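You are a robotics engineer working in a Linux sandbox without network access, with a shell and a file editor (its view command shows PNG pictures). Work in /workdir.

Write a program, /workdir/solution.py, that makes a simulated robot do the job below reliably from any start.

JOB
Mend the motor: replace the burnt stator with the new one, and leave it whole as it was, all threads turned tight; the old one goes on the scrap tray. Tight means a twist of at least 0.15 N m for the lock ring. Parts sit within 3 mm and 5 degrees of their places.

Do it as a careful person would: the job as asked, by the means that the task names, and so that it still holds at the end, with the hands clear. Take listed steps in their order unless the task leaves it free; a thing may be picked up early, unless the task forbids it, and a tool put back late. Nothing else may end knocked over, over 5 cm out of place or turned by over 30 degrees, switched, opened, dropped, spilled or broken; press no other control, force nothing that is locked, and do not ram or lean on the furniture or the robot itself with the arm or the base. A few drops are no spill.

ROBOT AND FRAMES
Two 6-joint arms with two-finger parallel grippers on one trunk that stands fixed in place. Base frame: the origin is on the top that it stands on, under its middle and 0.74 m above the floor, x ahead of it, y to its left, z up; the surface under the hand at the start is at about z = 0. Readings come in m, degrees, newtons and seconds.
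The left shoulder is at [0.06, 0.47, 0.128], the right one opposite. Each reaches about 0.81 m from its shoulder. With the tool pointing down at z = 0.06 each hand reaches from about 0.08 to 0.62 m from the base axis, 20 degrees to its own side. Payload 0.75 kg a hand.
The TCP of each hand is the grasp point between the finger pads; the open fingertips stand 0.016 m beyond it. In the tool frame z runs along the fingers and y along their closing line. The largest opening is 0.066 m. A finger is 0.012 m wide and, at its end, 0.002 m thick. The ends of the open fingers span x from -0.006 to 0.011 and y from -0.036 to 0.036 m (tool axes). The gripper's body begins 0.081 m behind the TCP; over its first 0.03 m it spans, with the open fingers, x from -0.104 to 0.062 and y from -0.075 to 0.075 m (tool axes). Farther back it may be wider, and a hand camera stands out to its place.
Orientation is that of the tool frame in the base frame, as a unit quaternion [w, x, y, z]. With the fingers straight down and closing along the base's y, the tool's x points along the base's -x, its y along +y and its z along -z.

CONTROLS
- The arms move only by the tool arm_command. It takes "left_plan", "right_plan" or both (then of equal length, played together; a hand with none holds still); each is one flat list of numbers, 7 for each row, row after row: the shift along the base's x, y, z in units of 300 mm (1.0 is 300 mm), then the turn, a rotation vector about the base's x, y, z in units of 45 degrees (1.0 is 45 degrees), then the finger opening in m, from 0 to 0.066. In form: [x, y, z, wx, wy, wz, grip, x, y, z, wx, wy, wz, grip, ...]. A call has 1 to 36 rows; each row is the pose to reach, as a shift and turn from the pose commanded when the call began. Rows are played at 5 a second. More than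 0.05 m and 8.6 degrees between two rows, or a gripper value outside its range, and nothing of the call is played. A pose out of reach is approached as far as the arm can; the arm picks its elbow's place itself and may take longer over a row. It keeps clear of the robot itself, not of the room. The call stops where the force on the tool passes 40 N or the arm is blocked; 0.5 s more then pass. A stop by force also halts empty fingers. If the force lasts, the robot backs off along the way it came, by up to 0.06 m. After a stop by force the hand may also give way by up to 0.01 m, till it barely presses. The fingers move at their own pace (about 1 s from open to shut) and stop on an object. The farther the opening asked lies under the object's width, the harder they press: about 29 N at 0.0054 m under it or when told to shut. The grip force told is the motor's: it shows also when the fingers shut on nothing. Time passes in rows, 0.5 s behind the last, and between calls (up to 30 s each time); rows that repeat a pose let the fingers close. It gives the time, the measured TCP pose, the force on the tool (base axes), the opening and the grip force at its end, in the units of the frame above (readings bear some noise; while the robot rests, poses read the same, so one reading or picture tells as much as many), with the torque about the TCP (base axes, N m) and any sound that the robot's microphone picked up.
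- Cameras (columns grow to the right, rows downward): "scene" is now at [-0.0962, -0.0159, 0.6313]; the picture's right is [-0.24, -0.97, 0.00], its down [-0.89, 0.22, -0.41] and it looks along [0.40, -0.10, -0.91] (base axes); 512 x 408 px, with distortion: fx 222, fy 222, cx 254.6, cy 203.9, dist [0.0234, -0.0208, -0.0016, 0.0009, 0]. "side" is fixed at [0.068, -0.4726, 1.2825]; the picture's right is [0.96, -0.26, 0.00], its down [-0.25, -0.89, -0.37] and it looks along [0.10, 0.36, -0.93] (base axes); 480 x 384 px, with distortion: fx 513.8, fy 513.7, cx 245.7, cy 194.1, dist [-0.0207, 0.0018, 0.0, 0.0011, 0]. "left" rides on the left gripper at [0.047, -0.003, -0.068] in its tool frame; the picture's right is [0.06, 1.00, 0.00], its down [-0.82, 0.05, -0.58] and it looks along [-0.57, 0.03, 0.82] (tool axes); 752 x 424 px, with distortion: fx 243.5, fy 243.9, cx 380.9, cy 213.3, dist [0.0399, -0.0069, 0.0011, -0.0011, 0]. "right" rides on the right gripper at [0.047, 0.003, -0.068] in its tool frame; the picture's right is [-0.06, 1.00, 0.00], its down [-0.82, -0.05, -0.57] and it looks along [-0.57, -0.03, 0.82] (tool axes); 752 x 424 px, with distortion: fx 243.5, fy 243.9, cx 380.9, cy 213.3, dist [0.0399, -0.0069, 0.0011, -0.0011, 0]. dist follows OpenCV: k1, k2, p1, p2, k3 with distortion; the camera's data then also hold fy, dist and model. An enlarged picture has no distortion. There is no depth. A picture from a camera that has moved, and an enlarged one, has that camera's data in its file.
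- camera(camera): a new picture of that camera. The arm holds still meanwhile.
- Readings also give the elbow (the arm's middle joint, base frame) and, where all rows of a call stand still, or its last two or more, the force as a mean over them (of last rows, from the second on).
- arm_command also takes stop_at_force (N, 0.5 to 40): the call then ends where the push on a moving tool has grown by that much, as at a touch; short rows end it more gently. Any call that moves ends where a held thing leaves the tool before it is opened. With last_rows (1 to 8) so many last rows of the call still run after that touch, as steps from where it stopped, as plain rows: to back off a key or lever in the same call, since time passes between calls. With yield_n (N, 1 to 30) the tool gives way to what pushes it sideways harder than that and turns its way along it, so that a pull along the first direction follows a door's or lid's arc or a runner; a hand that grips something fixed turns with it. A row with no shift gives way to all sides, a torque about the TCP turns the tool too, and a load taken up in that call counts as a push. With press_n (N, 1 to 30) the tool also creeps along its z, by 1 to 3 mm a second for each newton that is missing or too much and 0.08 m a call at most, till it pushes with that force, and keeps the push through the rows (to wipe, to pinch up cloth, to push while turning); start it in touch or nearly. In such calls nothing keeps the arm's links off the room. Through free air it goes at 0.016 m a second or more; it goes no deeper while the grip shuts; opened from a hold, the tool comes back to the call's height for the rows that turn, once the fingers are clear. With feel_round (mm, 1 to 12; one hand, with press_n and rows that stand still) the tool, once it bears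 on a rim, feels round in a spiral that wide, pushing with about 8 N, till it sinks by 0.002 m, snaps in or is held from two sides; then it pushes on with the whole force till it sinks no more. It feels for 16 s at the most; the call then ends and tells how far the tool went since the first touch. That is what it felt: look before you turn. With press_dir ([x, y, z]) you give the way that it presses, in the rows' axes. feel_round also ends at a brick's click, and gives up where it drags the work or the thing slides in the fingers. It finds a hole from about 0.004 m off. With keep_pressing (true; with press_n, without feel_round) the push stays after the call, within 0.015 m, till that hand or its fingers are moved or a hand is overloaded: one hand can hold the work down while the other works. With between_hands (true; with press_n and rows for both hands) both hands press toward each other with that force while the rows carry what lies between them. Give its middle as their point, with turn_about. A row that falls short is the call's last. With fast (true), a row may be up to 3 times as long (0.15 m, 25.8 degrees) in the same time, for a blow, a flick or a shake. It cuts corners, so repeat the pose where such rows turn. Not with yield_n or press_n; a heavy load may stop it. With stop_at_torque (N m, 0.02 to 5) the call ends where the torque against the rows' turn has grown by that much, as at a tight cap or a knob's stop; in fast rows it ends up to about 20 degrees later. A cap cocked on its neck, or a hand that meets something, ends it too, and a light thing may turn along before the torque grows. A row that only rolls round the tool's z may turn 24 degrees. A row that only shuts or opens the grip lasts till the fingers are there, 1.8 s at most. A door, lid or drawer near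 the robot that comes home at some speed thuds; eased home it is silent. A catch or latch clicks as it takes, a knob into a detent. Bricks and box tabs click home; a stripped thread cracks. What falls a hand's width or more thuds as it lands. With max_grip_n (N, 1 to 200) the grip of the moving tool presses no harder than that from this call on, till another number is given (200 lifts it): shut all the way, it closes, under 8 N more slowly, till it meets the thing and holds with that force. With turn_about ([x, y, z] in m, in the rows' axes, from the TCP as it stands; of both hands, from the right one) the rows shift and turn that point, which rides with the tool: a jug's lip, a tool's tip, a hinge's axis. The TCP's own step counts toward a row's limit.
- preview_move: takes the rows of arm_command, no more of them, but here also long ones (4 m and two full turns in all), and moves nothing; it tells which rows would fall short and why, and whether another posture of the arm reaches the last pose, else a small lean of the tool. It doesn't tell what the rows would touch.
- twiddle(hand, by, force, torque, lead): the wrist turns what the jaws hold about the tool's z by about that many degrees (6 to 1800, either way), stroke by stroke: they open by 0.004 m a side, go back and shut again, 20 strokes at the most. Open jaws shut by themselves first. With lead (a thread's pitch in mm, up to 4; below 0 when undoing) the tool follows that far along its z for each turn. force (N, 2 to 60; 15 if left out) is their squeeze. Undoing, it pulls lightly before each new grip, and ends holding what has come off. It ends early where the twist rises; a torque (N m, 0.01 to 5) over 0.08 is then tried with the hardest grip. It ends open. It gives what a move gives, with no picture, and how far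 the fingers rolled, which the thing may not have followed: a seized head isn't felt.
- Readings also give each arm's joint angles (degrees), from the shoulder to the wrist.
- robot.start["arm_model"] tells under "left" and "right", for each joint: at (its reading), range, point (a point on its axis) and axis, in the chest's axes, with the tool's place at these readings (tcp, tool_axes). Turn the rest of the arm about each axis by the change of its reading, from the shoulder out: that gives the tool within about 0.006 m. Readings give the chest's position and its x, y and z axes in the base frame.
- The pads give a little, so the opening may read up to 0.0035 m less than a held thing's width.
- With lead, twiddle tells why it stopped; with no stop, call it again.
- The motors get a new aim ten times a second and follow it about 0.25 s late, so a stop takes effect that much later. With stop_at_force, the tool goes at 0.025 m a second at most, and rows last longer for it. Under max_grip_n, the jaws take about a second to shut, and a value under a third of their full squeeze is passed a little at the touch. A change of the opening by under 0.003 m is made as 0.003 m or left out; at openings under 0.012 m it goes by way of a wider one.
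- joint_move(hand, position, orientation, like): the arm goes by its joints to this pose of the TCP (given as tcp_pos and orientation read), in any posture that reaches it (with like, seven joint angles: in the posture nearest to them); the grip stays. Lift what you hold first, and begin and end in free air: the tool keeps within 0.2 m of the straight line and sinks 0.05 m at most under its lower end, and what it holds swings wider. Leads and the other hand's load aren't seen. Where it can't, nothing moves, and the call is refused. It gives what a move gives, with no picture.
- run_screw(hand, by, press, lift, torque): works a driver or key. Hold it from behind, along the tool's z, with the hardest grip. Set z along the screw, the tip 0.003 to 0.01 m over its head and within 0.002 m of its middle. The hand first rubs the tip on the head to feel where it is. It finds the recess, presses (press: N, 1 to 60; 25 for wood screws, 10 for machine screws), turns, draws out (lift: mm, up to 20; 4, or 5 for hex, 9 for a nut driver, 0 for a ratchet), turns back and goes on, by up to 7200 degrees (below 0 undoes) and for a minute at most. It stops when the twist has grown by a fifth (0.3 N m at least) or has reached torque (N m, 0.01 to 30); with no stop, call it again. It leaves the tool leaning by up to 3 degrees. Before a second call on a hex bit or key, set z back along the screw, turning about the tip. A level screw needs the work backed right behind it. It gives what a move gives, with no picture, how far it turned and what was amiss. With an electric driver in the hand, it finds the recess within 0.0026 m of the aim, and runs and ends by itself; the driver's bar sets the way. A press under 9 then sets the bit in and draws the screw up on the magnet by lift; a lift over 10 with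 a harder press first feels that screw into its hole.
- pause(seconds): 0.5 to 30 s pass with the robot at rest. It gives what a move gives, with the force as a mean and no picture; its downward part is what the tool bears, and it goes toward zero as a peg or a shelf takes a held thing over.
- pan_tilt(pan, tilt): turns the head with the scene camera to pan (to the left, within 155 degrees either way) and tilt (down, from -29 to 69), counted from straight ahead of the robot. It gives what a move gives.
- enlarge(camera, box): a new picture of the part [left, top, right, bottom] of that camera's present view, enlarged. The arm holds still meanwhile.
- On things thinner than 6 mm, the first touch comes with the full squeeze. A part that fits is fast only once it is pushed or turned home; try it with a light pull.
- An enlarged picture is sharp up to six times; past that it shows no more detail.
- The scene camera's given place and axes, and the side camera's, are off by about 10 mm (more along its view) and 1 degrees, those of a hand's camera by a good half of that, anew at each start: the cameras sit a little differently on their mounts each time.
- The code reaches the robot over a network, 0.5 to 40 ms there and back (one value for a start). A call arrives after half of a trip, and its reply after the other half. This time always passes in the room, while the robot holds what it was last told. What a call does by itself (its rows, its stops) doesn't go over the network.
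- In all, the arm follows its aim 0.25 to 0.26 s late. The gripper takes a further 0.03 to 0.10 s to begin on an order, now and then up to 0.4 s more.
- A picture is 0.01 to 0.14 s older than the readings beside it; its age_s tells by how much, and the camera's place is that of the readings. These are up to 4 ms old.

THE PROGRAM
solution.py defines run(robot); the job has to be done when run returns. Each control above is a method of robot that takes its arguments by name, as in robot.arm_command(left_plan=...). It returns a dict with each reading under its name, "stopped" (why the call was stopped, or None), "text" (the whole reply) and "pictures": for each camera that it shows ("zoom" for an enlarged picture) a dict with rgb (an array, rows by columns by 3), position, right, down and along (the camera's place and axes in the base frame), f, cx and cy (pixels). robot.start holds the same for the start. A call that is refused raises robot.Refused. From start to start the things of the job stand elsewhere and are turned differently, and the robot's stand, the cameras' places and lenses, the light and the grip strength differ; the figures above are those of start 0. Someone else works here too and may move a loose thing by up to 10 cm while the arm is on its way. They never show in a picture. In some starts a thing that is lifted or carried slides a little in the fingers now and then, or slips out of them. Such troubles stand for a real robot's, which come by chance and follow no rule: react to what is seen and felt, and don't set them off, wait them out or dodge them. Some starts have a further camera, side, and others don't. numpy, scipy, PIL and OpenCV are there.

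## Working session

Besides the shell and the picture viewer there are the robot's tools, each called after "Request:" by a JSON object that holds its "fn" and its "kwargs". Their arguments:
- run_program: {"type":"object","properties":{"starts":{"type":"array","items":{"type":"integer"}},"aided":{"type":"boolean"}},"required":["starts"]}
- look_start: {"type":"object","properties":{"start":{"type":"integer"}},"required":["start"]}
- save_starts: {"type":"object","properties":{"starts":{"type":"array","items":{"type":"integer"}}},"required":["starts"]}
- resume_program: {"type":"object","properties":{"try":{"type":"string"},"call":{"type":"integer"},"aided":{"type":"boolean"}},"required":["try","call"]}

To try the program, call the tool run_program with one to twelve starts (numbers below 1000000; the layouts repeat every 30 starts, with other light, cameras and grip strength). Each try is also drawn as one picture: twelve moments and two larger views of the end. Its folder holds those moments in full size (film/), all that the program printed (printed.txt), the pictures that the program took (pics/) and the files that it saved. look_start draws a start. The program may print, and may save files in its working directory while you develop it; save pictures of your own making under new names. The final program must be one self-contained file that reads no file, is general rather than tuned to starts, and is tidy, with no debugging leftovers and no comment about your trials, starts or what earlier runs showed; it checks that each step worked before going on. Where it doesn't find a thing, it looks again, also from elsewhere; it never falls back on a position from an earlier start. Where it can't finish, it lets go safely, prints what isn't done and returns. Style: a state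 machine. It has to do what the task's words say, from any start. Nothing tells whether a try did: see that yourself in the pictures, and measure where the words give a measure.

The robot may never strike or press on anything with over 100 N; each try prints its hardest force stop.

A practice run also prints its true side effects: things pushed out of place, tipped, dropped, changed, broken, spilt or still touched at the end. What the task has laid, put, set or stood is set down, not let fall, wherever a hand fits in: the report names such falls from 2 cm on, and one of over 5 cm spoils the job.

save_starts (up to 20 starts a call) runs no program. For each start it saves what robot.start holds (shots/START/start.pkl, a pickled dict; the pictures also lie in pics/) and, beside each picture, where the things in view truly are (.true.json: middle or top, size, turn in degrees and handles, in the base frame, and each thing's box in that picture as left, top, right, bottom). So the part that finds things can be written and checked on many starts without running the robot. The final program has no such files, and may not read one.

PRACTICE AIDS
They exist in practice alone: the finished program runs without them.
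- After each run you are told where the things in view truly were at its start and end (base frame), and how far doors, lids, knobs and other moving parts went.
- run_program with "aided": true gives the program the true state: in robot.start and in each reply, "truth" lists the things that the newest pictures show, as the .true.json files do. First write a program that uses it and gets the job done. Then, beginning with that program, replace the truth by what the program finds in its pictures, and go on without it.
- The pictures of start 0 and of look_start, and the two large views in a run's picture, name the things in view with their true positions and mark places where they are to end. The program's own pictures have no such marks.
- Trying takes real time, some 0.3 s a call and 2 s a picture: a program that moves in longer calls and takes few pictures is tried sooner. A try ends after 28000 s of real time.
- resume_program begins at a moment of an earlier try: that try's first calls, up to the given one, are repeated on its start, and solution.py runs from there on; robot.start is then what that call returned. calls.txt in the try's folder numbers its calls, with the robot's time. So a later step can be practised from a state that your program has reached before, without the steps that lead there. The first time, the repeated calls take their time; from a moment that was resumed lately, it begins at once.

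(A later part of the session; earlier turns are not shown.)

```bash
cd /workdir && cat src/f_arm.py src/g_things.py
```

```text
# ---------------------------------------------------------------- an arm with its hand and camera

OPEN = 0.066
DOWN = frame(np.diag([-1.0, 1.0, -1.0]))
SLACK = np.radians([0.27, 0.47, 0.37, 0.13, 0.09, 0.16])    # how far a joint's aim leads before it moves


class Trouble(Exception):
    """A step didn't work; the message tells what was seen or felt."""


class Eye:
    """A camera of the robot."""

    def __init__(self, robot, name):
        self.robot, self.name = robot, name

    def look(self):
        return View(self.robot.camera(camera=self.name)["pictures"][self.name])

    def closer(self, view, points):
        """The picture and, if it shows more, an enlargement round some points of the camera's frame."""
        pixels, size = view.project(points), np.array([view.width, view.height], float)
        low, high = np.clip([pixels.min(0), pixels.max(0)], 0, size)
        share = max((1.1 * (high - low) / size).max(), 1 / 6)
        if share > 0.7:
            return [view]
        corner = np.clip((low + high - share * size) / 2, 0, (1 - share) * size)
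        box = [int(round(pixel)) for pixel in (*corner, *(corner + share * size))]
        return [view, View(self.robot.enlarge(camera=self.name, box=box)["pictures"]["zoom"])]

    def cover(self):
        return Stencil()


class Head(Eye):
    def __init__(self, robot):
        super().__init__(robot, "scene")
        self.told, self.error = np.eye(4), np.eye(4)

    def look(self):
        view = super().look()
        self.told = view.pose
        return view

    def camera(self):
        return self.told @ self.error


def hand_pose(place, yaw, tilt=0.0):
    """Fingertips' middle at a place, the camera looking toward yaw, the fingers leaning that way by tilt."""
    return shift(*place) @ turn(EZ, yaw) @ turn(EY, -tilt) @ DOWN @ shift(*-TIP)


def yaw_of(tool):
    return heading(tool[:3, 1]) - 90


def raised(T, height):
    return shift(0, 0, height) @ T


class Arm(Eye):
    """Keeps an estimate of where the hand truly is, and moves it through the joints' friction."""

    def __init__(self, robot, name):
        super().__init__(robot, name)
        start = robot.start
        self.chain = Chain(start["arm_model"][name], frame(np.array(start["chest axes"]).T, start["chest position"]))
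        self.offsets, self.bias, self.anchored = np.zeros(6), np.eye(4), False
        self.held, self.hold, self.span, self.snapped = None, np.eye(4), 0.0, False
        self.read(start)
        self.aim, self.before, self.slack, self.grip = self.joints, self.joints, np.zeros(6), OPEN
        self.tool_in_camera = inv(View(start["pictures"][name]).pose) @ self.chain.pose(self.joints)

    def read(self, reply):
        w, x, y, z = reply[self.name + "_orientation"]
        told = frame(Rotation.from_quat([x, y, z, w]).as_matrix(), reply[self.name + "_tcp_pos"])
        joints = np.radians(reply[self.name + "_joint angles"])[Chain.JOINTS]
        T, J = self.chain.forward(joints)
        weight = np.array([5, 5, 5, 0.5, 0.5, 0.5])
        self.joints = joints + np.linalg.lstsq(np.vstack([J * weight[:, None], np.eye(6)]),
                                               np.r_[difference(told, T) * weight, np.zeros(6)], rcond=None)[0]
        self.opening = reply[self.name + "_grip_width"]
        self.force = np.array(reply[self.name + "_ft_force"])
        self.torque = np.array(reply[self.name + "_torque"])
        self.snapped |= any(sound in str(reply.get("heard")) for sound in ("snap", "click"))
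        self.carry()
        return reply

    def carry(self):
        if self.held:
            self.held.pose = self.pose() @ self.hold

    def pose(self, joints=None):
        return self.bias @ self.chain.pose((self.joints if joints is None else joints) + self.offsets)

    def tip(self):
        return apply(self.pose(), TIP)

    def camera(self):
        return self.pose() @ inv(self.tool_in_camera)

    def bearing(self, tool):
        return heading(apply(tool, WRIST) - self.chain.shoulder)

    def roll(self, tool):
        """The hand's yaw, counted from the way that the arm points."""
        return wrap(yaw_of(tool) - self.bearing(tool))

    def reach(self, tool):
        """How far (m) a pose is within the arm's reach; below zero if it is beyond."""
        wrist = apply(inv(self.bias) @ tool, WRIST) - self.chain.shoulder
        flat, swing = np.hypot(*wrist[:2]), heading(wrist) - np.degrees(self.offsets[0]) * self.chain.axes[0, 2]
        span = np.linalg.norm(wrist)
        pitch = np.arctan2(wrist[2], flat) - np.arccos(min(span / self.chain.length, 1))
        bend = np.degrees(np.arccos(tool[:3, 2] @ (np.cos(pitch) * toward(heading(wrist)) + np.sin(pitch) * EZ)))
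        return min(self.chain.length - 0.021 - span, flat - 0.22, flat * np.radians(77 - abs(swing)),
                   0.004 * (122 - bend), 0.002 * (168 - abs(self.roll(tool)) - lean(tool @ DOWN)))

    def anchor(self, true_pose):
        """Takes a measured pose of the tool as the truth, and explains what it can by offsets of the joints."""
        spread = np.radians([1.0, 1.0, 1.0, 2.0, 2.0, 4.0])
        noise = np.r_[0.008, 0.008, 0.003, np.radians([0.2, 0.2, 1.0])]
        for _ in range(3):
            T, J = self.chain.forward(self.joints + self.offsets)
            A = np.vstack([J / noise[:, None], np.diag(1 / spread)])
            self.offsets = self.offsets + np.linalg.lstsq(
                A, np.r_[difference(true_pose, T) / noise, -self.offsets / spread], rcond=None)[0]
        self.bias, self.anchored = true_pose @ inv(self.chain.pose(self.joints + self.offsets)), True
        self.carry()

    def solve(self, poses):
        """Joint angles for poses that follow one another."""
        way = [self.joints + self.offsets]
        for pose in poses:
            way.append(self.chain.solve(inv(self.bias) @ pose, way[-1]))
        return [joints - self.offsets for joints in way[1:]]

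    def between(self, start, end, shares):
        """Poses on the way from one to another, with the wrist rolling the way round that its range allows."""
        yaws = [self.bearing(T) + self.roll(T) for T in (start, end)]
        leans = [rotvec(turn(EZ, -yaw) @ T @ inv(DOWN)) for yaw, T in zip(yaws, (start, end))]
        return [shift(*((1 - s) * start[:3, 3] + s * end[:3, 3])) @ turn(EZ, (1 - s) * yaws[0] + s * yaws[1])
                @ frame(rot((1 - s) * leans[0] + s * leans[1])) @ DOWN for s in shares]

    def line(self, start, end, step=0.03):
        angle = abs(self.roll(end) - self.roll(start)) + abs(self.bearing(end) - self.bearing(start))
        angle = max(angle, np.degrees(np.linalg.norm(difference(end, start)[3:])))
        count = int(np.ceil(max(np.linalg.norm(end[:3, 3] - start[:3, 3]) / step, angle / 7, 1e-3)))
        return self.between(start, end, np.arange(1, count + 1) / count)

    def play(self, way, onward=False):
        """Sends joint angles as rows, each led by what is left of the joint's dead band. Any stop is trouble.

        The rows start from where the joints are, or onward from where they were last sent, as in contact.
        """
        if not onward:
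            stuck = np.clip(1 - np.sign(self.slack) * (self.joints - self.before) / np.radians(0.15), 0, 1)
            self.slack = np.clip(self.slack + stuck * (self.aim - self.joints), -SLACK, SLACK)
            self.aim = self.before = self.joints
        origin, lead, rows = self.chain.pose(self.aim), np.zeros(6), []
        for joints in way:
            step = joints - self.aim
            wanted = np.clip(step / np.radians(0.06), -1, 1) * SLACK
            taken = np.where((wanted - self.slack) * step > 0, wanted - self.slack, 0) * (abs(step) > np.radians(0.02))
            self.aim, self.slack, lead = joints, self.slack + taken, lead + taken
            move = difference(self.chain.pose(joints + lead), origin)
            rows += [*(move[:3] / 0.3), *(np.degrees(move[3:]) / 45), self.grip]
        reply = self.read(self.robot.arm_command(**{self.name + "_plan": [float(x) for x in rows]}))
        short = any("out of reach" in key for key in reply) and np.linalg.norm(self.miss(self.pose(self.aim))[:3]) > 0.02
        if reply["stopped"] or short:
            self.aim, self.slack = self.joints, np.zeros(6)
            raise Trouble(f"the {self.name} arm was stopped: {reply['stopped'] or 'the pose is out of its reach'}")

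    def follow(self, poses):
        """Goes through poses and comes to rest."""
        way = self.solve(poses)
        way += way[-1:]
        for count, rows in enumerate(np.array_split(way, int(np.ceil(len(way) / 30)))):
            self.play(rows, onward=count > 0)

    def move(self, target, step=0.03):
        self.follow(self.line(self.pose(), target, step))

    def miss(self, target, point=TIP):
        now = self.pose()
        return np.r_[apply(target, point) - apply(now, point), difference(target, now)[3:]]

    def jacobian(self, point):
        T, J = self.chain.forward(self.joints + self.offsets)
        J[:3] += np.cross(J[3:].T, T[:3, :3] @ point).T
        return J

    def settle(self, target, point=TIP, within=0.0007, degrees=0.8, height=0.0012, tries=6):
        """Brings a point that rides with the tool to its target; the wrist trims what the big joints can't."""
        weight = 1 / np.r_[within, within, height, [np.radians(degrees)] * 3]
        for _ in range(tries):
            miss = self.miss(target, point) * weight
            if max(np.linalg.norm(part) for part in np.split(miss, [2, 3])) < 1:
                return True
            J = self.jacobian(point)
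            A, choices = J * weight[:, None], []
            for still in range(8):
                free = np.array([not still & 1, not still & 2, not still & 4, True, True, True])
                step = np.zeros(6)
                step[free] = np.linalg.solve(A[:, free].T @ A[:, free] + 2e3 * np.eye(free.sum()), A[:, free].T @ miss)
                choices.append((np.sum((A @ step - miss) ** 2) + 0.25 * free.sum(), step))
            step = best(choices)[1]
            size = max(np.linalg.norm(J[:3] @ step) / 0.025, np.linalg.norm(J[3:] @ step) / np.radians(5), 1)
            self.play([self.joints + step / size] * 3)
        return False

    def steer(self, target, point, drop):
        """One short step: the arm sinks by drop while the wrist brings a point over its target."""
        step = self.solve([raised(self.pose(), -drop)])[0] - self.joints
        weight = 1 / np.r_[0.0003, 0.0003, np.radians(1)]
        A = self.jacobian(point)[[0, 1, 5], 3:] * weight[:, None]
        step[3:] += 0.7 * np.linalg.solve(A.T @ A + 2e3 * np.eye(3), A.T @ (self.miss(target, point)[[0, 1, 5]] * weight))
        self.play([self.joints + step] * 2)

    def relax(self):
        """Takes back what the arm was sent beyond where it has got to, so that it stops pushing."""
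        self.play([(self.aim + self.joints) / 2] + [self.joints] * 2, onward=True)

        self.grip = opening
        self.play([self.aim] * 2, onward=True)

    def feel(self, way, force, distance):
        """Goes up (way 1) or down (-1) in short steps till it is held back by a force or hears a snap. Tells if so.

        In a firm push the wrist gives way to sideways forces, so that the push stays straight.
        """
        start, free, was, self.snapped = self.pose(), None, self.tip()[2], False
        for step in range(1, int(distance / 0.002) + 1):
            self.play(self.solve([raised(start, 0.002 * way * step)]), onward=step > 1)
            against, height = -way * self.force[2], self.tip()[2]
            behind_aim = way * (self.pose(self.aim) - self.pose())[2, 3]
            if self.snapped or against > 35:
                return True
            if free is None or way * (height - was) > 0.0012:
                free = against if free is None else min(against, free + 1.0)
            elif against - free > force or behind_aim > 0.003 + force / 700:
                return True
            elif against - free > 6:
                wrist = shift(*apply(start, WRIST))
                start = wrist @ frame(rot(0.003 * np.cross(self.force, EZ))) @ inv(wrist) @ start
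            was = height
        return False

    def holds(self):
        """Whether the fingers are as far apart as what they were shut on is wide."""
        return self.span - 0.004 < self.opening < self.span + 0.002

    def cover(self):
        return finger_cover(self.tool_in_camera, self.opening)


# ---------------------------------------------------------------- the things, each in its own frame with z up

TUBE_TOP = 0.0873
SLANT, ACROSS = 25, 60      # degrees between hand and part from which a grasp is a makeshift, and one of a lying part
CORNERS = 0.0723 * np.array([(1, 1), (-1, 1), (-1, -1), (1, -1)])


def cuboid(half, low, high):
    return np.array([(x, y, z) for x in (-half, half) for y in (-half, half) for z in (low, high)])


def square(eye, half, low, high, colour):
    """The silhouette of a flat square box."""
    edges = Edges()
    for k in range(4):
        out, across = toward(90 * k), 0.87 * half * toward(90 * k + 90)
        side_shows = eye @ out > half + 0.1 * eye[2] * (low > 0)
        middle = half * out + EZ * (low if side_shows else high)
        edges += line(middle - across, middle + across, EZ if side_shows else -out, colour, 20)
    return edges


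class Thing:
    """Something to be found in pictures and kept clear of."""

    name = ""
    period = 0              # degrees of turn after which its edges look the same; 0 if it is round
    mark = ("", 0.0, 0.0)   # colour, radius and height of the patch that it is searched by
    vivid = 0.06            # by how much that patch stands out, at the least
    sure = 0.6              # the share of agreeing edges that ends a search of the table without a second round
    detail = ()             # points round what is worth enlarging
    solids = ()             # what hides other things from a camera
    wires = ()              # lines of points, each with its radius, that do so too
    bulk = ()               # upright cylinders (x, y, radius, low, high) that the hands keep clear of

    def __init__(self):
        self.pose = None

    @property
    def place(self):
        return self.pose[:3, 3]

    @property
    def yaw(self):
        return 0.0 if self.pose is None else heading(self.pose[:3, 0])

    def stances(self):
        """Poses about its origin to fit it from: as it is believed to stand, at each turn that looks different."""
        stance = np.eye(4) if self.pose is None else frame(self.pose[:3, :3])
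        return [turn(EZ, yaw) @ stance for yaw in np.arange(-self.period / 2, self.period / 2 + 1, 9)[:10]]

    def edges(self, eye):
        raise NotImplementedError

    def model(self, eye):
        edges = self.edges(eye)
        return edges[~behind(eye, edges.points, self.solids)]


class Stand(Thing):
    name, period, mark, detail = "thrust stand", 90, ("blue", 0.086, 0.01), cuboid(0.11, 0, 0.06)
< truncated lines 323-341 >
...003, 0.118))]
    bulk = [(0, 0, 0.055, 0, floor)] + [(*(0.058 * toward(side) + along * toward(side + 90))[:2], 0.007, 0, 0.028)
                                        for side in range(0, 360, 90) for along in np.arange(-0.058, 0.05, 0.0145)]

    def edges(self, eye):
        return square(eye, 0.06, 0.0, 0.028, "red")


class SparesTray(Thing):
    name, floor = "spares tray", 0.004
    bulk = [(0, 0, 0.055, 0, floor)] + [(*0.063 * toward(way)[:2], 0.013, 0, 0.013) for way in range(0, 360, 20)]


class Leaflet(Thing):
    """A stiff sheet that leans back from its origin, the middle of its foot."""

    name, half_width, length, up = "leaflet", 0.21, 0.297, np.array([0.454, 0.0, 0.891])
    bulk = [(depth, y, 0.02, 0, min(0.27, 0.02 + 2 * depth))
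            for y in np.linspace(-0.21, 0.21, 17) for depth in np.arange(0.005, 0.19, 0.02)]

    @classmethod
    def border(cls, beyond):
        """Points on a line that runs at some distance round the sheet."""
        half, shares = (cls.half_width + beyond) * EY, np.linspace(0, 1, 20)[:, None]
        foot, top = -beyond * (EX if beyond > 0 else cls.up), (cls.length + beyond) * cls.up
        corners = [foot - half, foot + half, top + half, top - half]
        return np.concatenate([a + shares * (b - a) for a, b in zip(corners, np.roll(corners, 1, 0))])


class Grasp(typing.NamedTuple):
    """A way to take a part: the hand's yaw and tilt to it, the fingertips' height on it, and its width there."""

    side: float
    tilt: float
    height: float
    width: float

    def tool(self, pose):
        """The tool's pose for a part that stands or lies at a pose."""
        past_axis = shift(0, 0, 0.005 * (abs(self.tilt) > ACROSS))
        return pose @ hand_pose(self.height * EZ, self.side, self.tilt) @ past_axis


class Part(Thing):
    """A part of the motor. Its origin is the middle of its underside."""

    seat = 0.0              # height of its origin on the stand
    entry = TUBE_TOP        # the height from which down the stand guides it
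    lift = 0.045            # how far it has to be raised from its seat to be taken away
    push = 6.0              # the most force that it needs to go home (N)
    snaps = False           # whether it is heard going home
    grip, width = 0.0, 0.0  # height of the fingertips on it, and its width there
    sides = range(0, 360, 15)       # the hand's yaws from which it is taken
    tilts = (0, 10, 15, 20)
    belly, repose = 0.0, 90         # when it lies on its side: the height at which it is taken, and its axis' lean
    lying_tilts, stoop = (85, 75, 65), 35   # the hand's angles to its axis then, and the hand's lean to stand it up
    proof = 0.6             # the share of its edges that has to agree with a pose that it may have fallen into
    sure = 0.77
    repeat = 15             # degrees of turn after which it fits the stand as before
    pattern = None          # colour, radii and height of the pattern that tells its turn

    def __init__(self):
        super().__init__()
        self.home_yaw, self.missed = 0.0, []    # its turn on the stand; tool poses at which taking it has failed

    @property
    def top(self):
        return max(solid[4] for solid in self.bulk)

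    @property
    def lies(self):
        return lean(self.pose) > 50

    def grasp(self, side, tilt=0):
        height = self.belly if abs(tilt) > ACROSS else self.grip + 0.003 * (abs(tilt) > SLANT)
        return Grasp(side, tilt, height, self.width)

    def grasps(self):
        """The grasps that are fit to work with."""
        return [self.grasp(side, tilt) for tilt in self.tilts for side in self.sides]

    def lying_grasps(self):
        return [self.grasp(side, sign * tilt) for tilt in self.lying_tilts for side, sign in ((270, 1), (90, -1))]

    def makeshifts(self):
        """The grasps that serve only to fetch it from an awkward place, or to stand it up."""
        if self.lies:
            return self.lying_grasps()
        return [self.grasp(side, tilt) for tilt in (28, -28, 35, -35) for side in range(0, 360, 30)]

    def hold(self, side, tilt):
        """Its pose in the tool's frame when it is taken so; if it lay, once it is stood up."""
        return inv(self.grasp(side, np.clip(tilt, -self.stoop, self.stoop)).tool(np.eye(4)))

    def tumbles(self):
        """Poses to fit it from after a fall, about the point under its colour patch."""
        _, radius, height = self.mark
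        return [turn(EZ, self.yaw)] + [shift(0, 0, radius) @ turn(EZ, yaw) @ turn(EX, tip) @ shift(0, 0, -height)
                                       for tip, step in ((35, 45), (self.repose, 20)) for yaw in range(0, 360, step)]


class Guard(Part):
    name, period, mark = "wire guard", 90, ("yellow", 0.012, 0.137)
    seat, entry, lift, push, snaps = 0.012, 0.0242, 0.125, 33.0, True
    grip, width, sides, repeat = 0.128, 0.024, (45, 135, 225, 315), 90
    detail = np.concatenate([cuboid(0.012, 0.125, 0.146), *[cuboid(0.01, -0.02, 0.03) + (x, y, 0) for x, y in CORNERS]])
    solids = [(0, 0, 0.016, 0.12, 0.124), (0, 0, 0.011, 0.126, 0.144)]
    hoops = ((0.1021, 0.0769), (0.1021, 0.0989), (0.07, 0.121), (0.04, 0.121))
    wires = ([([radius * toward(way) + z * EZ for way in range(0, 361, 15)], 0.0013) for radius, z in hoops]
             + [([radius * toward(way) + z * EZ for radius, z in ((0, 0.121), (0.08, 0.121), (0.102, 0.099))], 0.0013)
                for way in range(0, 360, 45)]
             + [([(x, y, 0), (x, y, 0.077)], 0.0025) for x, y in CORNERS] + [([0.131 * EZ, 0.139 * EZ], 0.013)])
    bulk = [(0, 0, 0.104, 0.075, 0.123), (0, 0, 0.016, 0.119, 0.146), *[(x, y, 0.003, 0, 0.1) for x, y in CORNERS]]

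    def tumbles(self):
        knob = shift(0, 0, self.mark[2])
        return [knob @ turn(toward(way), tip) @ turn(EZ, yaw) @ inv(knob)
                for tip in (8, 18) for way in range(0, 360, 45) for yaw in range(0, self.period, 10)]

    def edges(self, eye):
        edges = outline(eye, 0.012, 0.1248, 0.1453, "yellow", 48, bevel=0.001)
        for radius, z in self.hoops:
            edges += wire(circle(radius, z, "wire", 48), 0.0013)
        for k in range(8):
            out, across = toward(45 * k), toward(45 * k + 90)
            edges += wire(line(0.02 * out + 0.121 * EZ, 0.08 * out + 0.121 * EZ, across, "wire", 10), 0.0013)
            if k % 2:
                edges += wire(line(0.1022 * out + 0.006 * EZ, 0.1022 * out + 0.07 * EZ, across, "wire", 20), 0.0025)
        return edges


class Rotor(Part):
    name, mark, detail = "rotor", ("teal", 0.0188, 0.018), cuboid(0.025, -0.005, 0.055)
    seat, entry, push, snaps = 0.06, 0.0797, 33.0, True
    grip, width, sides, tilts, repeat = 0.0445, 0.018, (90, 270), (0, -8, 8), 180
    belly, repose, lying_tilts, stoop = 0.051, 111, (73,), 55
    pattern = ("orange", np.linspace(0.025, 0.08, 12), 0.039)
    solids = [(0, 0, 0.0175, 0.001, 0.028), (0, 0, 0.008, 0.03, 0.052),
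              ((-0.087, -0.009, 0.036), (0.087, 0.009, 0.042))]
    bulk = [(0, 0, 0.019, 0, 0.044), (0, 0, 0.01, 0, 0.054),
            *[(x, 0, 0.011, 0.034, 0.044) for x in np.arange(-0.08, 0.081, 0.016)]]

    def makeshifts(self):
        by_bell = [Grasp(side + roll, sign * tilt, 0.014, 0.0376)
                   for side, sign in ((270, 1), (90, -1)) for roll in (0, -20, 20) for tilt in (72, 85, 98, 111)]
        return super().makeshifts() + (by_bell if self.lies else [])

    def edges(self, eye):
        shoulder = 0.0302 if np.hypot(*eye[:2]) > 1.5 * eye[2] else 0.0292
        return (outline(eye, 0.0188, 0.0, shoulder, "teal", 64, bevel=0.001)
                + outline(eye, 0.009, 0.043, 0.0534, "any", 32, bevel=0.001))


class Ring(Part):
    name, mark, detail = "lock ring", ("yellow", 0.012, 0.006), cuboid(0.02, -0.005, 0.015)
    seat, lift, push = 0.0772, 0.03, 4.0
    grip, width, tilts, belly, proof = 0.0025, 0.024, (0,), 0.0044, 0.74
    thread_start, pitch = 0.0801, 0.001
    solids = [(0, 0, 0.0108, 0.0005, 0.008)]
    bulk = [(0, 0, 0.012, 0, 0.009)]

    def edges(self, eye):
        return outline(eye, 0.0119, 0.0, 0.0088, "yellow", 56) + circle(0.0061, 0.0088, "any", 24)


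class NewStator(Part):
    name, mark, detail = "new stator", ("coil", 0.0153, 0.01), cuboid(0.024, -0.005, 0.02)
    seat = 0.0622
    grip, width, repeat, belly, sure = 0.005, 0.0305, 30, 0.0075, 0.65
    pattern = ("copper", np.linspace(0.0105, 0.0125, 4), 0.0142)
    solids = [(0, 0, 0.0135, 0.002, 0.0125)]
    bulk = [(0, 0, 0.016, 0, 0.015)]

    def edges(self, eye):
        face = 0.015 * (eye[2] > 0.0075)
        return (outline(eye, 0.0153, 0.0017, 0.0133, "green", 72)
                + circle(0.00835, face, "green", 36) + circle(0.0063, face, "any", 24))


class OldStator(NewStator):
    name, mark, pattern, proof, sure = "burnt stator", ("dark", 0.0153, 0.008), None, 0.8, 0.8

    def edges(self, eye):
        return outline(eye, 0.0153, 0.0017, 0.0133, "dark", 72)


# ---------------------------------------------------------------- finding things in pictures

def hidden_by(poses, stencil):
    """A test of which points lie in the stencil, or behind some things at their poses; all in a camera's frame."""
    for thing, T in poses.items():
        for points, radius in thing.wires:
            stencil.stroke(apply(T, points), radius)

    def hidden(points):
        flat = points.reshape(-1, 3)
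        out = stencil(flat)
        for thing, T in poses.items():
            out |= behind(inv(T)[:3, 3], apply(inv(T), flat), thing.solids)
        return out.reshape(points.shape[:-1])

    return hidden


def sweep(view, camera, thing, centre, span, covered=None):
    """Places on the level of centre, within span of it, where a picture shows the thing's colour patch; best first."""
    colour, radius, height = thing.mark
    image = np.maximum(view.map(colour), np.median(view.map(colour)))
    step = np.clip(radius / 3, 0.004, 0.012)
    grid = np.stack(np.meshgrid(*[np.arange(-s, s + 1e-6, step) for s in span], [height], indexing="ij"), -1)[:, :, 0]
    means = []
    for spots in (circle(0.45 * radius, 0, "", 7) + circle(0.8 * radius, 0, "", 13), circle(1.65 * radius, 0, "", 16)):
        points = apply(inv(camera), (centre + grid)[:, :, None] + spots.points)
        pixels = view.project(points)
        valid = view.inside(pixels) & (points[..., 2] > 0.02) & (True if covered is None else ~covered(points))
        means.append(((view.sample(image, pixels) * valid).sum(2) / np.maximum(valid.sum(2), 1), valid.mean(2)))
    score = (means[0][0] - means[1][0]) * np.minimum(1, 2 * np.minimum(means[0][1], means[1][1])) ** 2
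    peaks = (score == ndimage.maximum_filter(score, int(2 * radius / step) + 1)) & (score > thing.vivid)
    return (centre + grid[peaks] - height * EZ)[np.argsort(-score[peaks])]


def align(views, camera, thing, place, stances, slack, covered=None):
    """The best fit of a thing that is near a place in about one of some stances."""
    distance = np.linalg.norm(place - camera[:3, 3])
    reach = 1000 * np.clip(0.3 * thing.mark[1], 0.005, 0.009) / distance
    tries = []
    for stance in stances:
        guess = inv(camera) @ shift(*place) @ stance
        for scale in (0.94, 1.0, 1.06):
            scaled = shift(*((scale - 1) * apply(guess, thing.mark[2] * EZ))) @ guess
            pose, score = best_shift(views[-1], thing.model, scaled, 0.7 * thing.mark[1] / distance, covered)
            rough = refine(views[-1:], thing.model, pose, slack, [reach, reach / 2], covered, guess)
            tries.append((rough.share() + score, rough.pose, guess))
    return max((refine(views, thing.model, pose, slack, [reach, reach / 2, reach / 4, 4], covered, guess)
                for _, pose, guess in sorted(tries, key=lambda t: -t[0])[:3]), key=Fit.share)


def pattern_turn(view, part, T, covered=None):
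    """By how many degrees a part's pattern is turned from its x axis; None if it can't be made out."""
    (colour, radii, height), period = part.pattern, part.repeat
    points = apply(T, [circle(radius, height, "", 360).points for radius in radii])
    pixels = view.project(points)
    valid = view.inside(pixels) & (True if covered is None else ~covered(points))
    values = view.sample(view.map(colour), pixels) * valid
    folded = values.reshape(-1, period).sum(0) / np.maximum(valid.reshape(-1, period).sum(0), len(radii) / 2)
    if folded.max() - folded.min() < 0.04:
        return None
    weight = np.maximum(folded - (0.65 * folded.max() + 0.35 * folded.min()), 0)
    return np.angle((weight * np.exp(2j * np.pi * (np.arange(period) + 0.5) / period)).sum()) * period / (2 * np.pi)


def survey_maps(view, camera, known):
    """Which pixels show marks or edges, not plain surface, and which show the known solids."""
    colours = cv2.GaussianBlur(view.rgb, (0, 0), 1.0)
    contrast = cv2.morphologyEx(colours, cv2.MORPH_GRADIENT, np.ones((3, 3), np.uint8)).max(2)
    busy = (contrast / (colours.mean(2) + 25) > 0.075).astype(np.float32)
    masked = np.zeros_like(busy)
    for x, y, radius, low, high in known:
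        rims = np.concatenate([circle(radius + 0.02, z, "", 16, (x, y)).points for z in (low, high + 0.005)])
        cv2.fillConvexPoly(masked, cv2.convexHull(view.project(apply(inv(camera), rims)).astype(np.int32)), 1)
    return busy * (1 - masked), masked


def table_outline(view, camera, known):
    """Where the plain table ends, along rays that fan out from under the camera."""
    ways = np.array([toward(way) for way in range(-80, 81)])
    points = camera[:3, 3] * (1, 1, 0) + ways[:, None] * np.arange(0.25, 0.95, 0.004)[:, None]
    met = view.sample(survey_maps(view, camera, known)[0], view.project(apply(inv(camera), points))) > 0.5
    met[:, -1] = True
    return points[np.arange(len(ways)), ndimage.median_filter(met.argmax(1), 5)]


def find_leaflet(view, camera, known):
    """The pose at which the leaflet's sheet best covers a printed area with plain surroundings, and how well."""
    busy, masked = survey_maps(view, camera, known)
    printed = cv2.morphologyEx(busy, cv2.MORPH_CLOSE, cv2.getStructuringElement(cv2.MORPH_ELLIPSE, (21, 21)))
    printed = cv2.GaussianBlur(cv2.morphologyEx(printed, cv2.MORPH_OPEN, np.ones((7, 7), np.uint8)), (0, 0), 2)
    places = np.stack(np.meshgrid(np.arange(0.25, 0.65, 0.01), np.arange(-0.3, 0.3, 0.01), [0]), -1).reshape(-1, 1, 3)
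    best = (0.0, None)
    for yaw in range(-24, 25, 3):
        means = []
        for beyond in (-0.02, 0.02):
            pixels = view.project(apply(inv(camera), places + apply(turn(EZ, yaw), Leaflet.border(beyond))))
            shows = (1 - view.sample(masked, pixels)) * view.inside(pixels)
            means.append((view.sample(printed, pixels) * shows).sum(1) / (shows.sum(1) + 3))
        score = means[0] - means[1]
        if score.max() > best[0]:
            best = (score.max(), shift(*places[score.argmax(), 0]) @ turn(EZ, yaw))
    return best
```

```bash
cd /workdir && sed -n 56,86p src/g_things.py; cat src/h_room.py src/i_sight.py
```

```text
    def model(self, eye):
        edges = self.edges(eye)
        return edges[~behind(eye, edges.points, self.solids)]


class Stand(Thing):
    name, period, mark, detail = "thrust stand", 90, ("blue", 0.086, 0.01), cuboid(0.11, 0, 0.06)
    solids = [(0, 0, 0.0235, 0.052, 0.054), (0, 0, 0.015, 0.055, 0.059), (0, 0, 0.0055, 0.059, 0.085)]
    wires = [([(x, y, 0.017), (x, y, 0.021)], 0.009) for x, y in CORNERS]
    bulk = [(0, 0, 0.092, 0, 0.016), (0, 0, 0.065, 0, 0.05), (0, 0, 0.025, 0, 0.06), (0, 0, 0.007, 0, TUBE_TOP),
            *[(x, y, 0.02, 0, 0.025) for x, y in CORNERS]]

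    def edges(self, eye):
        edges = square(eye, 0.086, 0.0035, 0.0115, "blue")
        for corner in CORNERS:
            edges += outline(eye, 0.008, 0.013, 0.0242, "yellow", 24, corner)
        edges += outline(eye, 0.0248, 0.051, 0.055, "-blue", 48)
        return edges + circle(0.0029, 0.0863, "dark", 16)


class ScrapTray(Thing):
    name, period, mark, detail = "scrap tray", 90, ("red", 0.06, 0.014), cuboid(0.09, 0, 0.03)
    vivid, floor = 0.5, 0.004
    solids = [((x, y, 0), (x + dx, y + dy, 0.027))
              for x, y, dx, dy in ((-0.059, -0.059, 0.118, 0.003), (-0.059, 0.056, 0.118, 0.003),
                                   (-0.059, -0.059, 0.003, 0.118), (0.056, -0.059, 0.003, 0.118))]
    bulk = [(0, 0, 0.055, 0, floor)] + [(*(0.058 * toward(side) + along * toward(side + 90))[:2], 0.007, 0, 0.028)
                                        for side in range(0, 360, 90) for along in np.arange(-0.058, 0.05, 0.0145)]

    def edges(self, eye):


# ---------------------------------------------------------------- room to move; solids are rows (x, y, radius, low, high)

MARGIN = 0.03
SPARE = 0.014       # by how much the fingers open wider than a part
TRUNK = np.array([(0.0, 0.0, 0.055, 0.0, 0.02), (0.0, 0.0, 0.04, 0.0, 0.7)])
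TABLE = np.array([(0.0, 0.0, 2.0, -0.1, 0.0)])


def placed(bulk, T):
    solids = np.array(bulk, float)
    foot = apply(T, solids[:, [0, 1, 3]])
    return np.c_[foot[:, :2], solids[:, 2], foot[:, 2], foot[:, 2] + solids[:, 4] - solids[:, 3]]


def hand_bulk(opening):
    """The fingers, the body, the camera and the wrist, in the tool's frame."""
    fingers = [(x, side * (opening / 2 + 0.001 + min(0.45 * back, 0.025)), TIP[2] - back)
               for back in (0, 0.012, 0.025, 0.04, 0.06, 0.08) for side in (-1, 1)
               for x in (0.006 + 0.19 * back, -0.001 - 0.36 * back)]
    body = [(x, y, -0.081) for x in np.linspace(-0.104, 0.062, 7) for y in np.linspace(-0.075, 0.075, 7)]
    camera = [(x, y, -0.055) for x in (0.03, 0.07) for y in (-0.022, 0.022)]
    wrist = [(x, y, z) for x in (-0.04, 0.04) for y in (-0.04, 0.04) for z in (-0.14, -0.2)]
    return np.array([(x, y, 0.002, z, z + 0.05) for x, y, z in fingers + body + camera + wrist])


def gaps(movers, solids):
    """For each mover and solid: the gap sideways, and how far the mover is above and below the solid."""
    a, b = movers[:, None], solids[None]
    return (np.hypot(a[..., 0] - b[..., 0], a[..., 1] - b[..., 1]) - a[..., 2] - b[..., 2],
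            a[..., 3] - b[..., 4], b[..., 3] - a[..., 4])


def clearance(movers, solids):
    return float(np.max(gaps(movers, solids), 0).min(initial=1.0))


def rise(movers, solids):
    """By how much movers have to be raised to pass over the solids."""
    beside, above, _ = gaps(movers, solids)
    return float(np.where(beside < MARGIN, MARGIN - above, 0).max(initial=0.0))


def nearby(solids, place, distance):
    return solids[np.hypot(*(solids[:, :2] - place[:2]).T) - solids[:, 2] < distance]


def upright(T):
    return shift(*T[:3, 3]) @ turn(EZ, heading(T[:3, 0]))


def levelled(T):
    """The pose of a lying part, rolled about its axis till its x axis is level."""
    across = unit(np.cross(EZ, T[:3, 2]))
    return frame(np.column_stack([across, np.cross(T[:3, 2], across), T[:3, 2]]), T[:3, 3])


def alike(a, b):
    """Whether two poses of the tool put the fingers in about the same places."""
    return (np.linalg.norm(apply(a, TIP) - apply(b, TIP)) < 0.012
            and abs(a[:3, 1] @ b[:3, 1]) > 0.94 and a[:3, 2] @ b[:3, 2] > 0.96)


class Room:
    """Where things are believed to be, and the choices of grasps, places and ways that follow from it."""

    def __init__(self, shoulders):
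        self.stand, self.scrap, self.spares, self.leaflet = Stand(), ScrapTray(), SparesTray(), Leaflet()
        self.guard, self.rotor, self.ring, self.old, self.new = Guard(), Rotor(), Ring(), OldStator(), NewStator()
        self.parts = [self.guard, self.rotor, self.ring, self.old, self.new]
        self.bases = np.array([(x, y, 0.1, 0, 0.17) for x, y, _ in shoulders])
        self.table = np.zeros((0, 3))       # the outline of the free table
        self.shunned = []                   # places where putting something by has failed

    def things(self, *without):
        return [thing for thing in [self.stand, self.scrap, self.spares, self.leaflet, *self.parts]
                if thing.pose is not None and thing not in without]

    def walls(self):
        """What is too high to pass over: the robot's trunk, and the wall right behind the leaflet."""
        back = 0.6 if self.leaflet.pose is None else self.leaflet.place[0] + 0.2
        return np.vstack([TRUNK, (back + 10, 0, 10, 0, 2)])

    def groups(self, *without, robot=True):
        return [placed(thing.bulk, thing.pose) for thing in self.things(*without)] + [self.walls(), self.bases] * robot

    def obstacles(self, *without, robot=True):
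        return np.concatenate([np.zeros((0, 5))] + self.groups(*without, robot=robot))

    def seat(self, part, turns=0):
        return self.stand.pose @ shift(0, 0, part.seat) @ turn(EZ, part.home_yaw + turns * part.repeat)

    def on_stand(self, part):
        if part.pose is None:
            return False
        off = part.place - self.stand.place
        return np.hypot(*off[:2]) < 0.006 and part.seat - 0.008 < off[2] < part.entry - 0.002

    def centre(self, part):
        """Notes that a part is on the stand's axis, where it can't be lower than its seat."""
        part.pose[:3, 3] = (*self.stand.place[:2], max(part.place[2], part.seat))

    def move_stand(self, pose):
        """Notes a new pose of the stand, and of all that is on it."""
        for part in list(filter(self.on_stand, self.parts)):
            part.pose = pose @ inv(self.stand.pose) @ part.pose
        self.stand.pose = pose

    def strain(self, arm, part, tool, groups, width=0.0):
        """How awkward it is to work on a part with the tool at a pose: little reach, little room, much roll."""
        hand = placed(hand_bulk(max(width, part.width) + SPARE), tool)
        reach = min(arm.reach(tool), arm.reach(raised(tool, part.lift)))
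        room = [clearance(hand, nearby(solids, tool[:3, 3], 0.2)) for solids in groups]
        return (np.exp(-np.maximum([reach] + room, -0.1) / 0.01).sum() + 0.03 * (arm.roll(tool) / 90) ** 2
                + np.interp(lean(tool @ DOWN), (0, 38, 180), (0, 0.038, 20)))

    def best_seat(self, arm, part, hold):
        """The strain of the best turn at which to mount a part that is held so, and the part's pose then."""
        groups = self.groups(self.stand, *self.parts)
        seats = [self.seat(part, turns) for turns in range(360 // part.repeat)]
        return best((self.strain(arm, part, seat @ inv(hold), groups) + 0.02 * (turns > 0), seat)
                    for turns, seat in enumerate(seats))

    def best_drop(self, arm, part, hold):
        """The strain of the best turn at which to lay a part that is held so on the scrap tray, and its pose then."""
        groups = self.groups(part)
        poses = [shift(*self.scrap.place + self.scrap.floor * EZ) @ turn(EZ, yaw) for yaw in range(0, 360, 15)]
        return best((self.strain(arm, part, pose @ inv(hold), groups), pose) for pose in poses)

    def best_grasp(self, arm, part, then=None):
        """The strain of the best grasp for a part where it is, and that grasp; then: what is to be done with it."""
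        groups = self.groups(part)
        if self.on_stand(part):
            groups = self.groups(self.stand, *filter(self.on_stand, self.parts))
        later = {way: then(arm, part, part.hold(way.side, way.tilt))[0] if then else 0.0 for way in part.grasps()}
        if not self.on_stand(part):
            detours = {way: min(later.values()) + (4 if way.width > part.width else 1) for way in part.makeshifts()}
            later = detours if part.lies else detours | later
        return best((self.strain(arm, part, way.tool(part.pose), groups, way.width) + cost
                     + 5 * any(alike(way.tool(part.pose), tool) for tool in part.missed), way)
                    for way, cost in later.items())

    def best_arm(self, arms, part, then=None):
        """The arm that takes a part with more ease and then does something with it, or else puts it by."""
        def strain(arm):
            cost, way = self.best_grasp(arm, part, then)
            return cost if then else cost + self.parking(arm, part, part.hold(way.side, way.tilt))[0]

        return min(arms, key=strain)

    def reserved(self, *without):
        """The room that a hand will need over the trays and over the parts that are put by."""
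        spots = [(self.scrap.place, 0.01)] + [(part.place, part.grip) for part in self.parts
                                              if part not in without and not self.on_stand(part)]
        return np.array([solid for (x, y, _), height in spots
                         for solid in ((x, y, 0.045, 0, 0.3), (x, y, 0.105, height + 0.09, 0.3))])

    def parking(self, arm, part, hold, stance=np.eye(4)):
        """The strain of putting by a part that is held so at the roomiest place on the table, and its pose then."""
        solids, kept, hand = self.obstacles(part), self.reserved(part), hand_bulk(part.width + SPARE)
        footprint = max(np.hypot(x, y) + radius for x, y, radius, low, _ in part.bulk if low == 0)
        side, slanted, choices = yaw_of(stance @ inv(hold)), lean(DOWN @ hold) > SLANT, []
        regrasps = part.lying_grasps() if lean(stance) > 50 else [part.grasp(other) for other in part.sides]
        least, widest = (-0.008, 150) if slanted else (0.002, 90)

        def leeway(tool):
            return min(clearance(placed(hand, tool), near), arm.reach(tool) + 0.015, arm.reach(raised(tool, 0.05)) + 0.015)

        for way in -np.sign(arm.chain.shoulder[1]) * np.arange(-24, 76, 3):
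            for radius in np.arange(0.24, 0.52, 0.02):
                place = arm.chain.shoulder * (1, 1, 0) + radius * toward(way)
                near = nearby(solids, place, 0.2)
                edge = cv2.pointPolygonTest(self.table[:, :2].astype(np.float32), place[:2].tolist(), True) - footprint
                if min(edge, clearance(placed(part.bulk[:1], shift(*place)), near)) < 0:
                    continue
                rolls = []
                for roll in range(-widest, widest + 1, 30):
                    pose = shift(*place) @ turn(EZ, way + roll - side) @ stance
                    room = min(edge, clearance(placed(part.bulk, pose), np.concatenate([near, kept])),
                               leeway(pose @ inv(hold)))
                    if room > least and slanted:
                        room = min(room, max(leeway(other.tool(pose)) for other in regrasps))
                    if room > least:
                        rolls.append((2 * np.exp(-room / 0.015) + 0.0005 * abs(roll)
                                      + sum(np.linalg.norm(place - other) < 0.07 for other in self.shunned)
                                      + 0.2 * np.linalg.norm(place - self.stand.place), pose))
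                choices += sorted(rolls, key=lambda choice: choice[0])[:1]
        distinct, start = [], raised(part.pose, 0.02) @ inv(hold)
        for cost, pose in sorted(choices, key=lambda choice: choice[0]):
            if len(distinct) < 8 and all(np.linalg.norm((pose - other)[:3, 3]) > 0.05 for _, other in distinct):
                distinct.append((cost + self.way(arm, start, raised(pose, MARGIN) @ inv(hold), part, hold)[0], pose))
        return best(distinct + [(np.inf, None)])

    def way(self, arm, start, goal, part, hold):
        """The strain and the poses of a way for the hand, and a part that it may hold, over and round everything."""
        foot, hand = arm.chain.shoulder * (1, 1, 0), hand_bulk(part.width if part else OPEN)
        solids = np.concatenate([self.obstacles(part, robot=False), self.bases, TABLE])
        shares = np.linspace(0, 1, len(arm.line(start, goal, 0.02)) + 1)
        (first, way0), (last, way1) = ((np.hypot(*(T[:3, 3] - foot)[:2]), heading(T[:3, 3] - foot)) for T in (start, goal))
        routes = [((0, 1), (first, last), (way0, way1))]
        if len(shares) > 8:
            routes += [((0, 0.25, 0.75, 1), (first, radius, radius, last),
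                        (way0, way0 + cut * (way1 - way0), way1 - cut * (way1 - way0), way1))
                       for radius in np.arange(0.25, 0.47, 0.03) for cut in (0, 0.25)]
        plans, straight = [], arm.between(start, goal, shares)
        for knots, radii, ways in routes:
            poses = [frame(T[:3, :3], foot + radius * toward(way) + T[2, 3] * EZ)
                     for T, radius, way in zip(straight, np.interp(shares, knots, radii), np.interp(shares, knots, ways))]
            heights, crowding = [], 0.0
            for T in poses:
                movers = np.concatenate([placed(hand, T)] + ([placed(part.bulk, T @ hold)] if part else []))
                heights.append(T[2, 3] + rise(movers, nearby(solids, T[:3, 3], 0.22)))
                crowding = max(crowding, 0.02 - clearance(movers, self.walls()))
            heights = ndimage.maximum_filter1d(heights, 3)
            heights = np.minimum(np.maximum.accumulate(heights), np.maximum.accumulate(heights[::-1])[::-1])
            poses = [raised(T, height - T[2, 3]) for T, height in zip(poses, heights)]
            short = max(0.0, 0.005 - min(arm.reach(T) for T in poses))
            plans.append((heights.max() + heights.mean() + 0.2 * np.abs(np.diff(radii)).sum() + 30 * (short + crowding), poses))
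        return best(plans)


# ---------------------------------------------------------------- keeping the room up to date from pictures

GOOD = 0.55     # the share of a model's edges that has to agree with a picture
CLEAR = 0.7     # the share from which no other pose is tried
SURE = 0.77     # the share from which no other place is tried


class Lost(Trouble):
    def __init__(self, thing, how="isn't seen where it was expected"):
        super().__init__(f"the {thing.name} {how}")
        self.thing = thing


class Sight:
    def __init__(self, room):
        self.room = room

    def hidden(self, eye, thing, pose=None):
        """What hides a thing from an eye. With the pose in which it sees the stand, all that is on that goes along."""
        room = self.room
        poses = {other: inv(eye.camera()) @ other.pose for other in room.things(thing) if other.solids}
        if pose is not None:
            poses |= {part: pose @ inv(room.stand.pose) @ part.pose for part in filter(room.on_stand, room.parts)}
        return hidden_by(poses, eye.cover())

    def note(self, eye, views, thing, fit):
        """Takes a fit as a thing's pose."""
        room, pose = self.room, eye.camera() @ fit.pose
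        if lean(pose) < 5 or thing not in room.parts:
            pose = upright(pose)
        elif lean(pose) > 50:
            pose = levelled(pose)
        pose[2, 3] *= thing in room.parts
        if thing is room.stand:
            room.move_stand(pose)
        thing.pose = pose
        if thing in room.parts:
            if room.on_stand(thing):
                room.centre(thing)
            self.note_turn(eye, views, thing)

    def note_turn(self, eye, views, part):
        """Takes a part's turn from its pattern, as the sharpest picture that holds all of it shows it."""
        if part.pattern and not part.lies:
            T, hidden = inv(eye.camera()) @ part.pose, self.hidden(eye, part)
            rim = apply(T, circle(part.pattern[1][-1], part.pattern[2], "").points)
            view = views[-1] if views[-1].inside(views[-1].project(rim)).mean() > 0.8 else views[0]
            part.pose = part.pose @ turn(EZ, pattern_turn(view, part, T, hidden) or 0)

    def search(self, eye, view, thing, centre, span, tries=4, least=GOOD):
        """Looks for a thing within span of a place, first where nothing else is known. Gives its fit, or None."""
        camera, hidden = eye.camera(), self.hidden(eye, thing)
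        places = sweep(view, camera, thing, centre, span, hidden)[:25]
        taken = behind(camera[:3, 3], places + thing.mark[2] * EZ, self.room.obstacles(thing, robot=False))
        slack = [0.02, 0.02, 0.01 if isinstance(eye, Arm) or thing.period else 0.003, 1.5, 1.5, 10]
        found = []
        for place in places[np.argsort(taken, kind="stable")][:tries]:
            views = eye.closer(view, apply(inv(camera), place + thing.detail))
            fit = align(views, camera, thing, place, thing.stances(), slack, hidden)
            if fit.share() < CLEAR and thing in self.room.parts and isinstance(eye, Arm):
                fallen = align(views, camera, thing, place, thing.tumbles(), [0.02, 0.02, 0.02, 15, 15, 15], hidden)
                fit = fallen if fallen.share() > max(fit.share() + 0.1, thing.proof) else fit
            if fit.share() > least and fit.shown > (0.45 if thing in self.room.parts else 0.3):
                found.append((-fit.share(), views, fit))
                if fit.share() > SURE:
                    break
        if not found:
            return None
        _, views, fit = best(found)
        self.note(eye, views, thing, fit)
        return fit

    def locate(self, arm, part, views=None, least=GOOD):
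        """Measures the pose of a part that is about where it is believed to be. Tells whether it is there."""
        camera, hidden = arm.camera(), self.hidden(arm, part)
        guess, slack = inv(camera) @ part.pose, [0.01, 0.01, 0.005, 1, 1, 5]
        views = views or arm.closer(arm.look(), apply(guess, part.detail))
        fit = refine(views, part.model, guess, slack, [20, 12, 8, 5, 4], hidden)
        if fit.share() < CLEAR:
            fit = max(fit, align(views, camera, part, part.place, part.stances(), slack, hidden), key=Fit.share)
        there = fit.share() > least and fit.shown > 0.45 and np.linalg.norm((fit.pose - guess)[:3, 3]) < 0.03
        if there:
            self.note(arm, views, part, fit)
        return there

    def seated(self, arm, part, views, least=GOOD):
        """Tells whether a part is on the stand, and measures its pose there."""
        there = self.tube_covered(arm, views[-1]) if part is self.room.old else self.locate(arm, part, views, least)
        return there and self.room.on_stand(part)

    def tube_covered(self, arm, view):
        """Whether something dark hides the middle of the stand's bright tube, as the burnt stator does."""
        T = inv(arm.camera()) @ self.room.stand.pose
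        front = 0.0055 * unit(inv(T)[:3, 3] * (1, 1, 0))
        pixels = view.project(apply(T, front + np.array([0.069, 0.07, 0.071, 0.081, 0.082, 0.083])[:, None] * EZ))
        middle, top = -view.sample(view.map("dark"), pixels).reshape(2, 3).mean(1)
        return middle < 0.79 * top

    def fingers(self, arm):
        """Fits the fingers in the hand's camera, which tells how that sits on the hand."""
        views = arm.closer(arm.look(), apply(arm.tool_in_camera, finger_edges(arm.opening).points))
        return find_fingers(views, arm.tool_in_camera, arm.opening)

    def stand(self, arm, detail=None):
        """Measures the hand's pose against the stand, and the held part's in the hand. Gives the pictures."""
        stand, view = self.room.stand, arm.look()
        if arm.held:
            self.hold(arm, [view])
        guess, slack = inv(arm.camera()) @ stand.pose, [0.005] * 3 + [1.0] * 3
        fit = refine([view], stand.model, guess, slack, [30, 20, 12, 8, 5], self.hidden(arm, stand))
        if fit.share() < CLEAR or not arm.anchored:
            other = self.stand_near(arm, view, guess)
            fit = other if other.share() > fit.share() + 0.1 * arm.anchored else fit
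        if fit.share() < GOOD:
            raise Lost(stand)
        views = [view] if detail is None else arm.closer(view, apply(fit.pose @ inv(stand.pose), detail))
        fit = refine(views, stand.model, fit.pose, slack, [8, 5, 4], self.hidden(arm, stand, fit.pose))
        if arm.held and not self.hold(arm, views):
            raise Trouble(f"the {arm.held.name} isn't made out in the fingers")
        if arm.anchored and np.linalg.norm((fit.pose - guess)[:3, 3]) > 0.015:
            if fit.share() < CLEAR:
                raise Lost(stand)
            self.note(arm, views, stand, fit)
        arm.anchor(stand.pose @ inv(fit.pose) @ arm.tool_in_camera)
        return views

    def stand_near(self, arm, view, guess):
        """The best fit of the stand within some centimetres and degrees of a guess."""
        stand, place, tries, fits = self.room.stand, guess[:3, 3], [], []
        for roll, scale in itertools.product((-5, 0, 5), (0.92, 1, 1.08)):
            pose = shift(*scale * place) @ turn(unit(place), roll) @ frame(guess[:3, :3])
            tries.append(best_shift(view, stand.model, pose, 0.2, self.hidden(arm, stand, pose)))
        for pose, _ in sorted(tries, key=lambda t: -t[1])[:3]:
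            for reaches in ([40, 25], [25, 15], [15, 8, 5]):
                fit = refine([view], stand.model, pose, [0.03] * 3 + [5] * 3, reaches, self.hidden(arm, stand, pose), guess)
                pose = fit.pose
            fits.append(fit)
        return max(fits, key=Fit.share)

    def hold(self, arm, views=None):
        """Measures how the held part sits in the fingers. Tells whether it was made out."""
        part, guess, cover = arm.held, arm.tool_in_camera @ arm.hold, arm.cover()
        views = views or arm.closer(arm.look(), apply(guess, part.detail))
        fit = max((refine(views, part.model, guess, [0.002] * 3 + [2] * 3, reaches, cover)
                   for reaches in ([8, 5, 4], [20, 12, 8, 5, 4])), key=Fit.share)
        if fit.share() < SURE:
            other = self.slipped(arm, views, guess, cover)
            fit = other if other.share() > fit.share() + 0.03 else fit
        if fit.share() > GOOD:
            arm.hold = inv(arm.tool_in_camera) @ fit.pose
            arm.carry()
        return fit.share() > GOOD

    def slipped(self, arm, views, guess, cover):
        """The best fit of a held part that may have slid along its axis and swung between the fingers."""
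        part, hinge = arm.held, arm.tool_in_camera[:3, 1]

        def body(eye):
            edges = part.model(eye)
            return edges[edges.colour != "wire"]

        def fit_from(pose, model):
            start = best_shift(views[0], model, pose, 0.08, cover)[0]
            return refine(views, model, start, [0.005] * 3 + [3, 3, 8], [30, 20, 12, 8, 5, 4], cover, pose)

        slid = max((fit_from(guess @ shift(0, 0, slide * MM), body) for slide in range(-15, 16, 5)), key=Fit.share)
        gripped = frame(guess[:3, :3]) @ shift(0, 0, -part.grip)
        return max((fit_from(shift(*apply(pose, part.grip * EZ)) @ turn(hinge, swing) @ gripped, part.model)
                    for pose in (guess, slid.pose) for swing in (0, -4, 4, -8, 8, -13, 13, -20, 20)), key=Fit.share)
```

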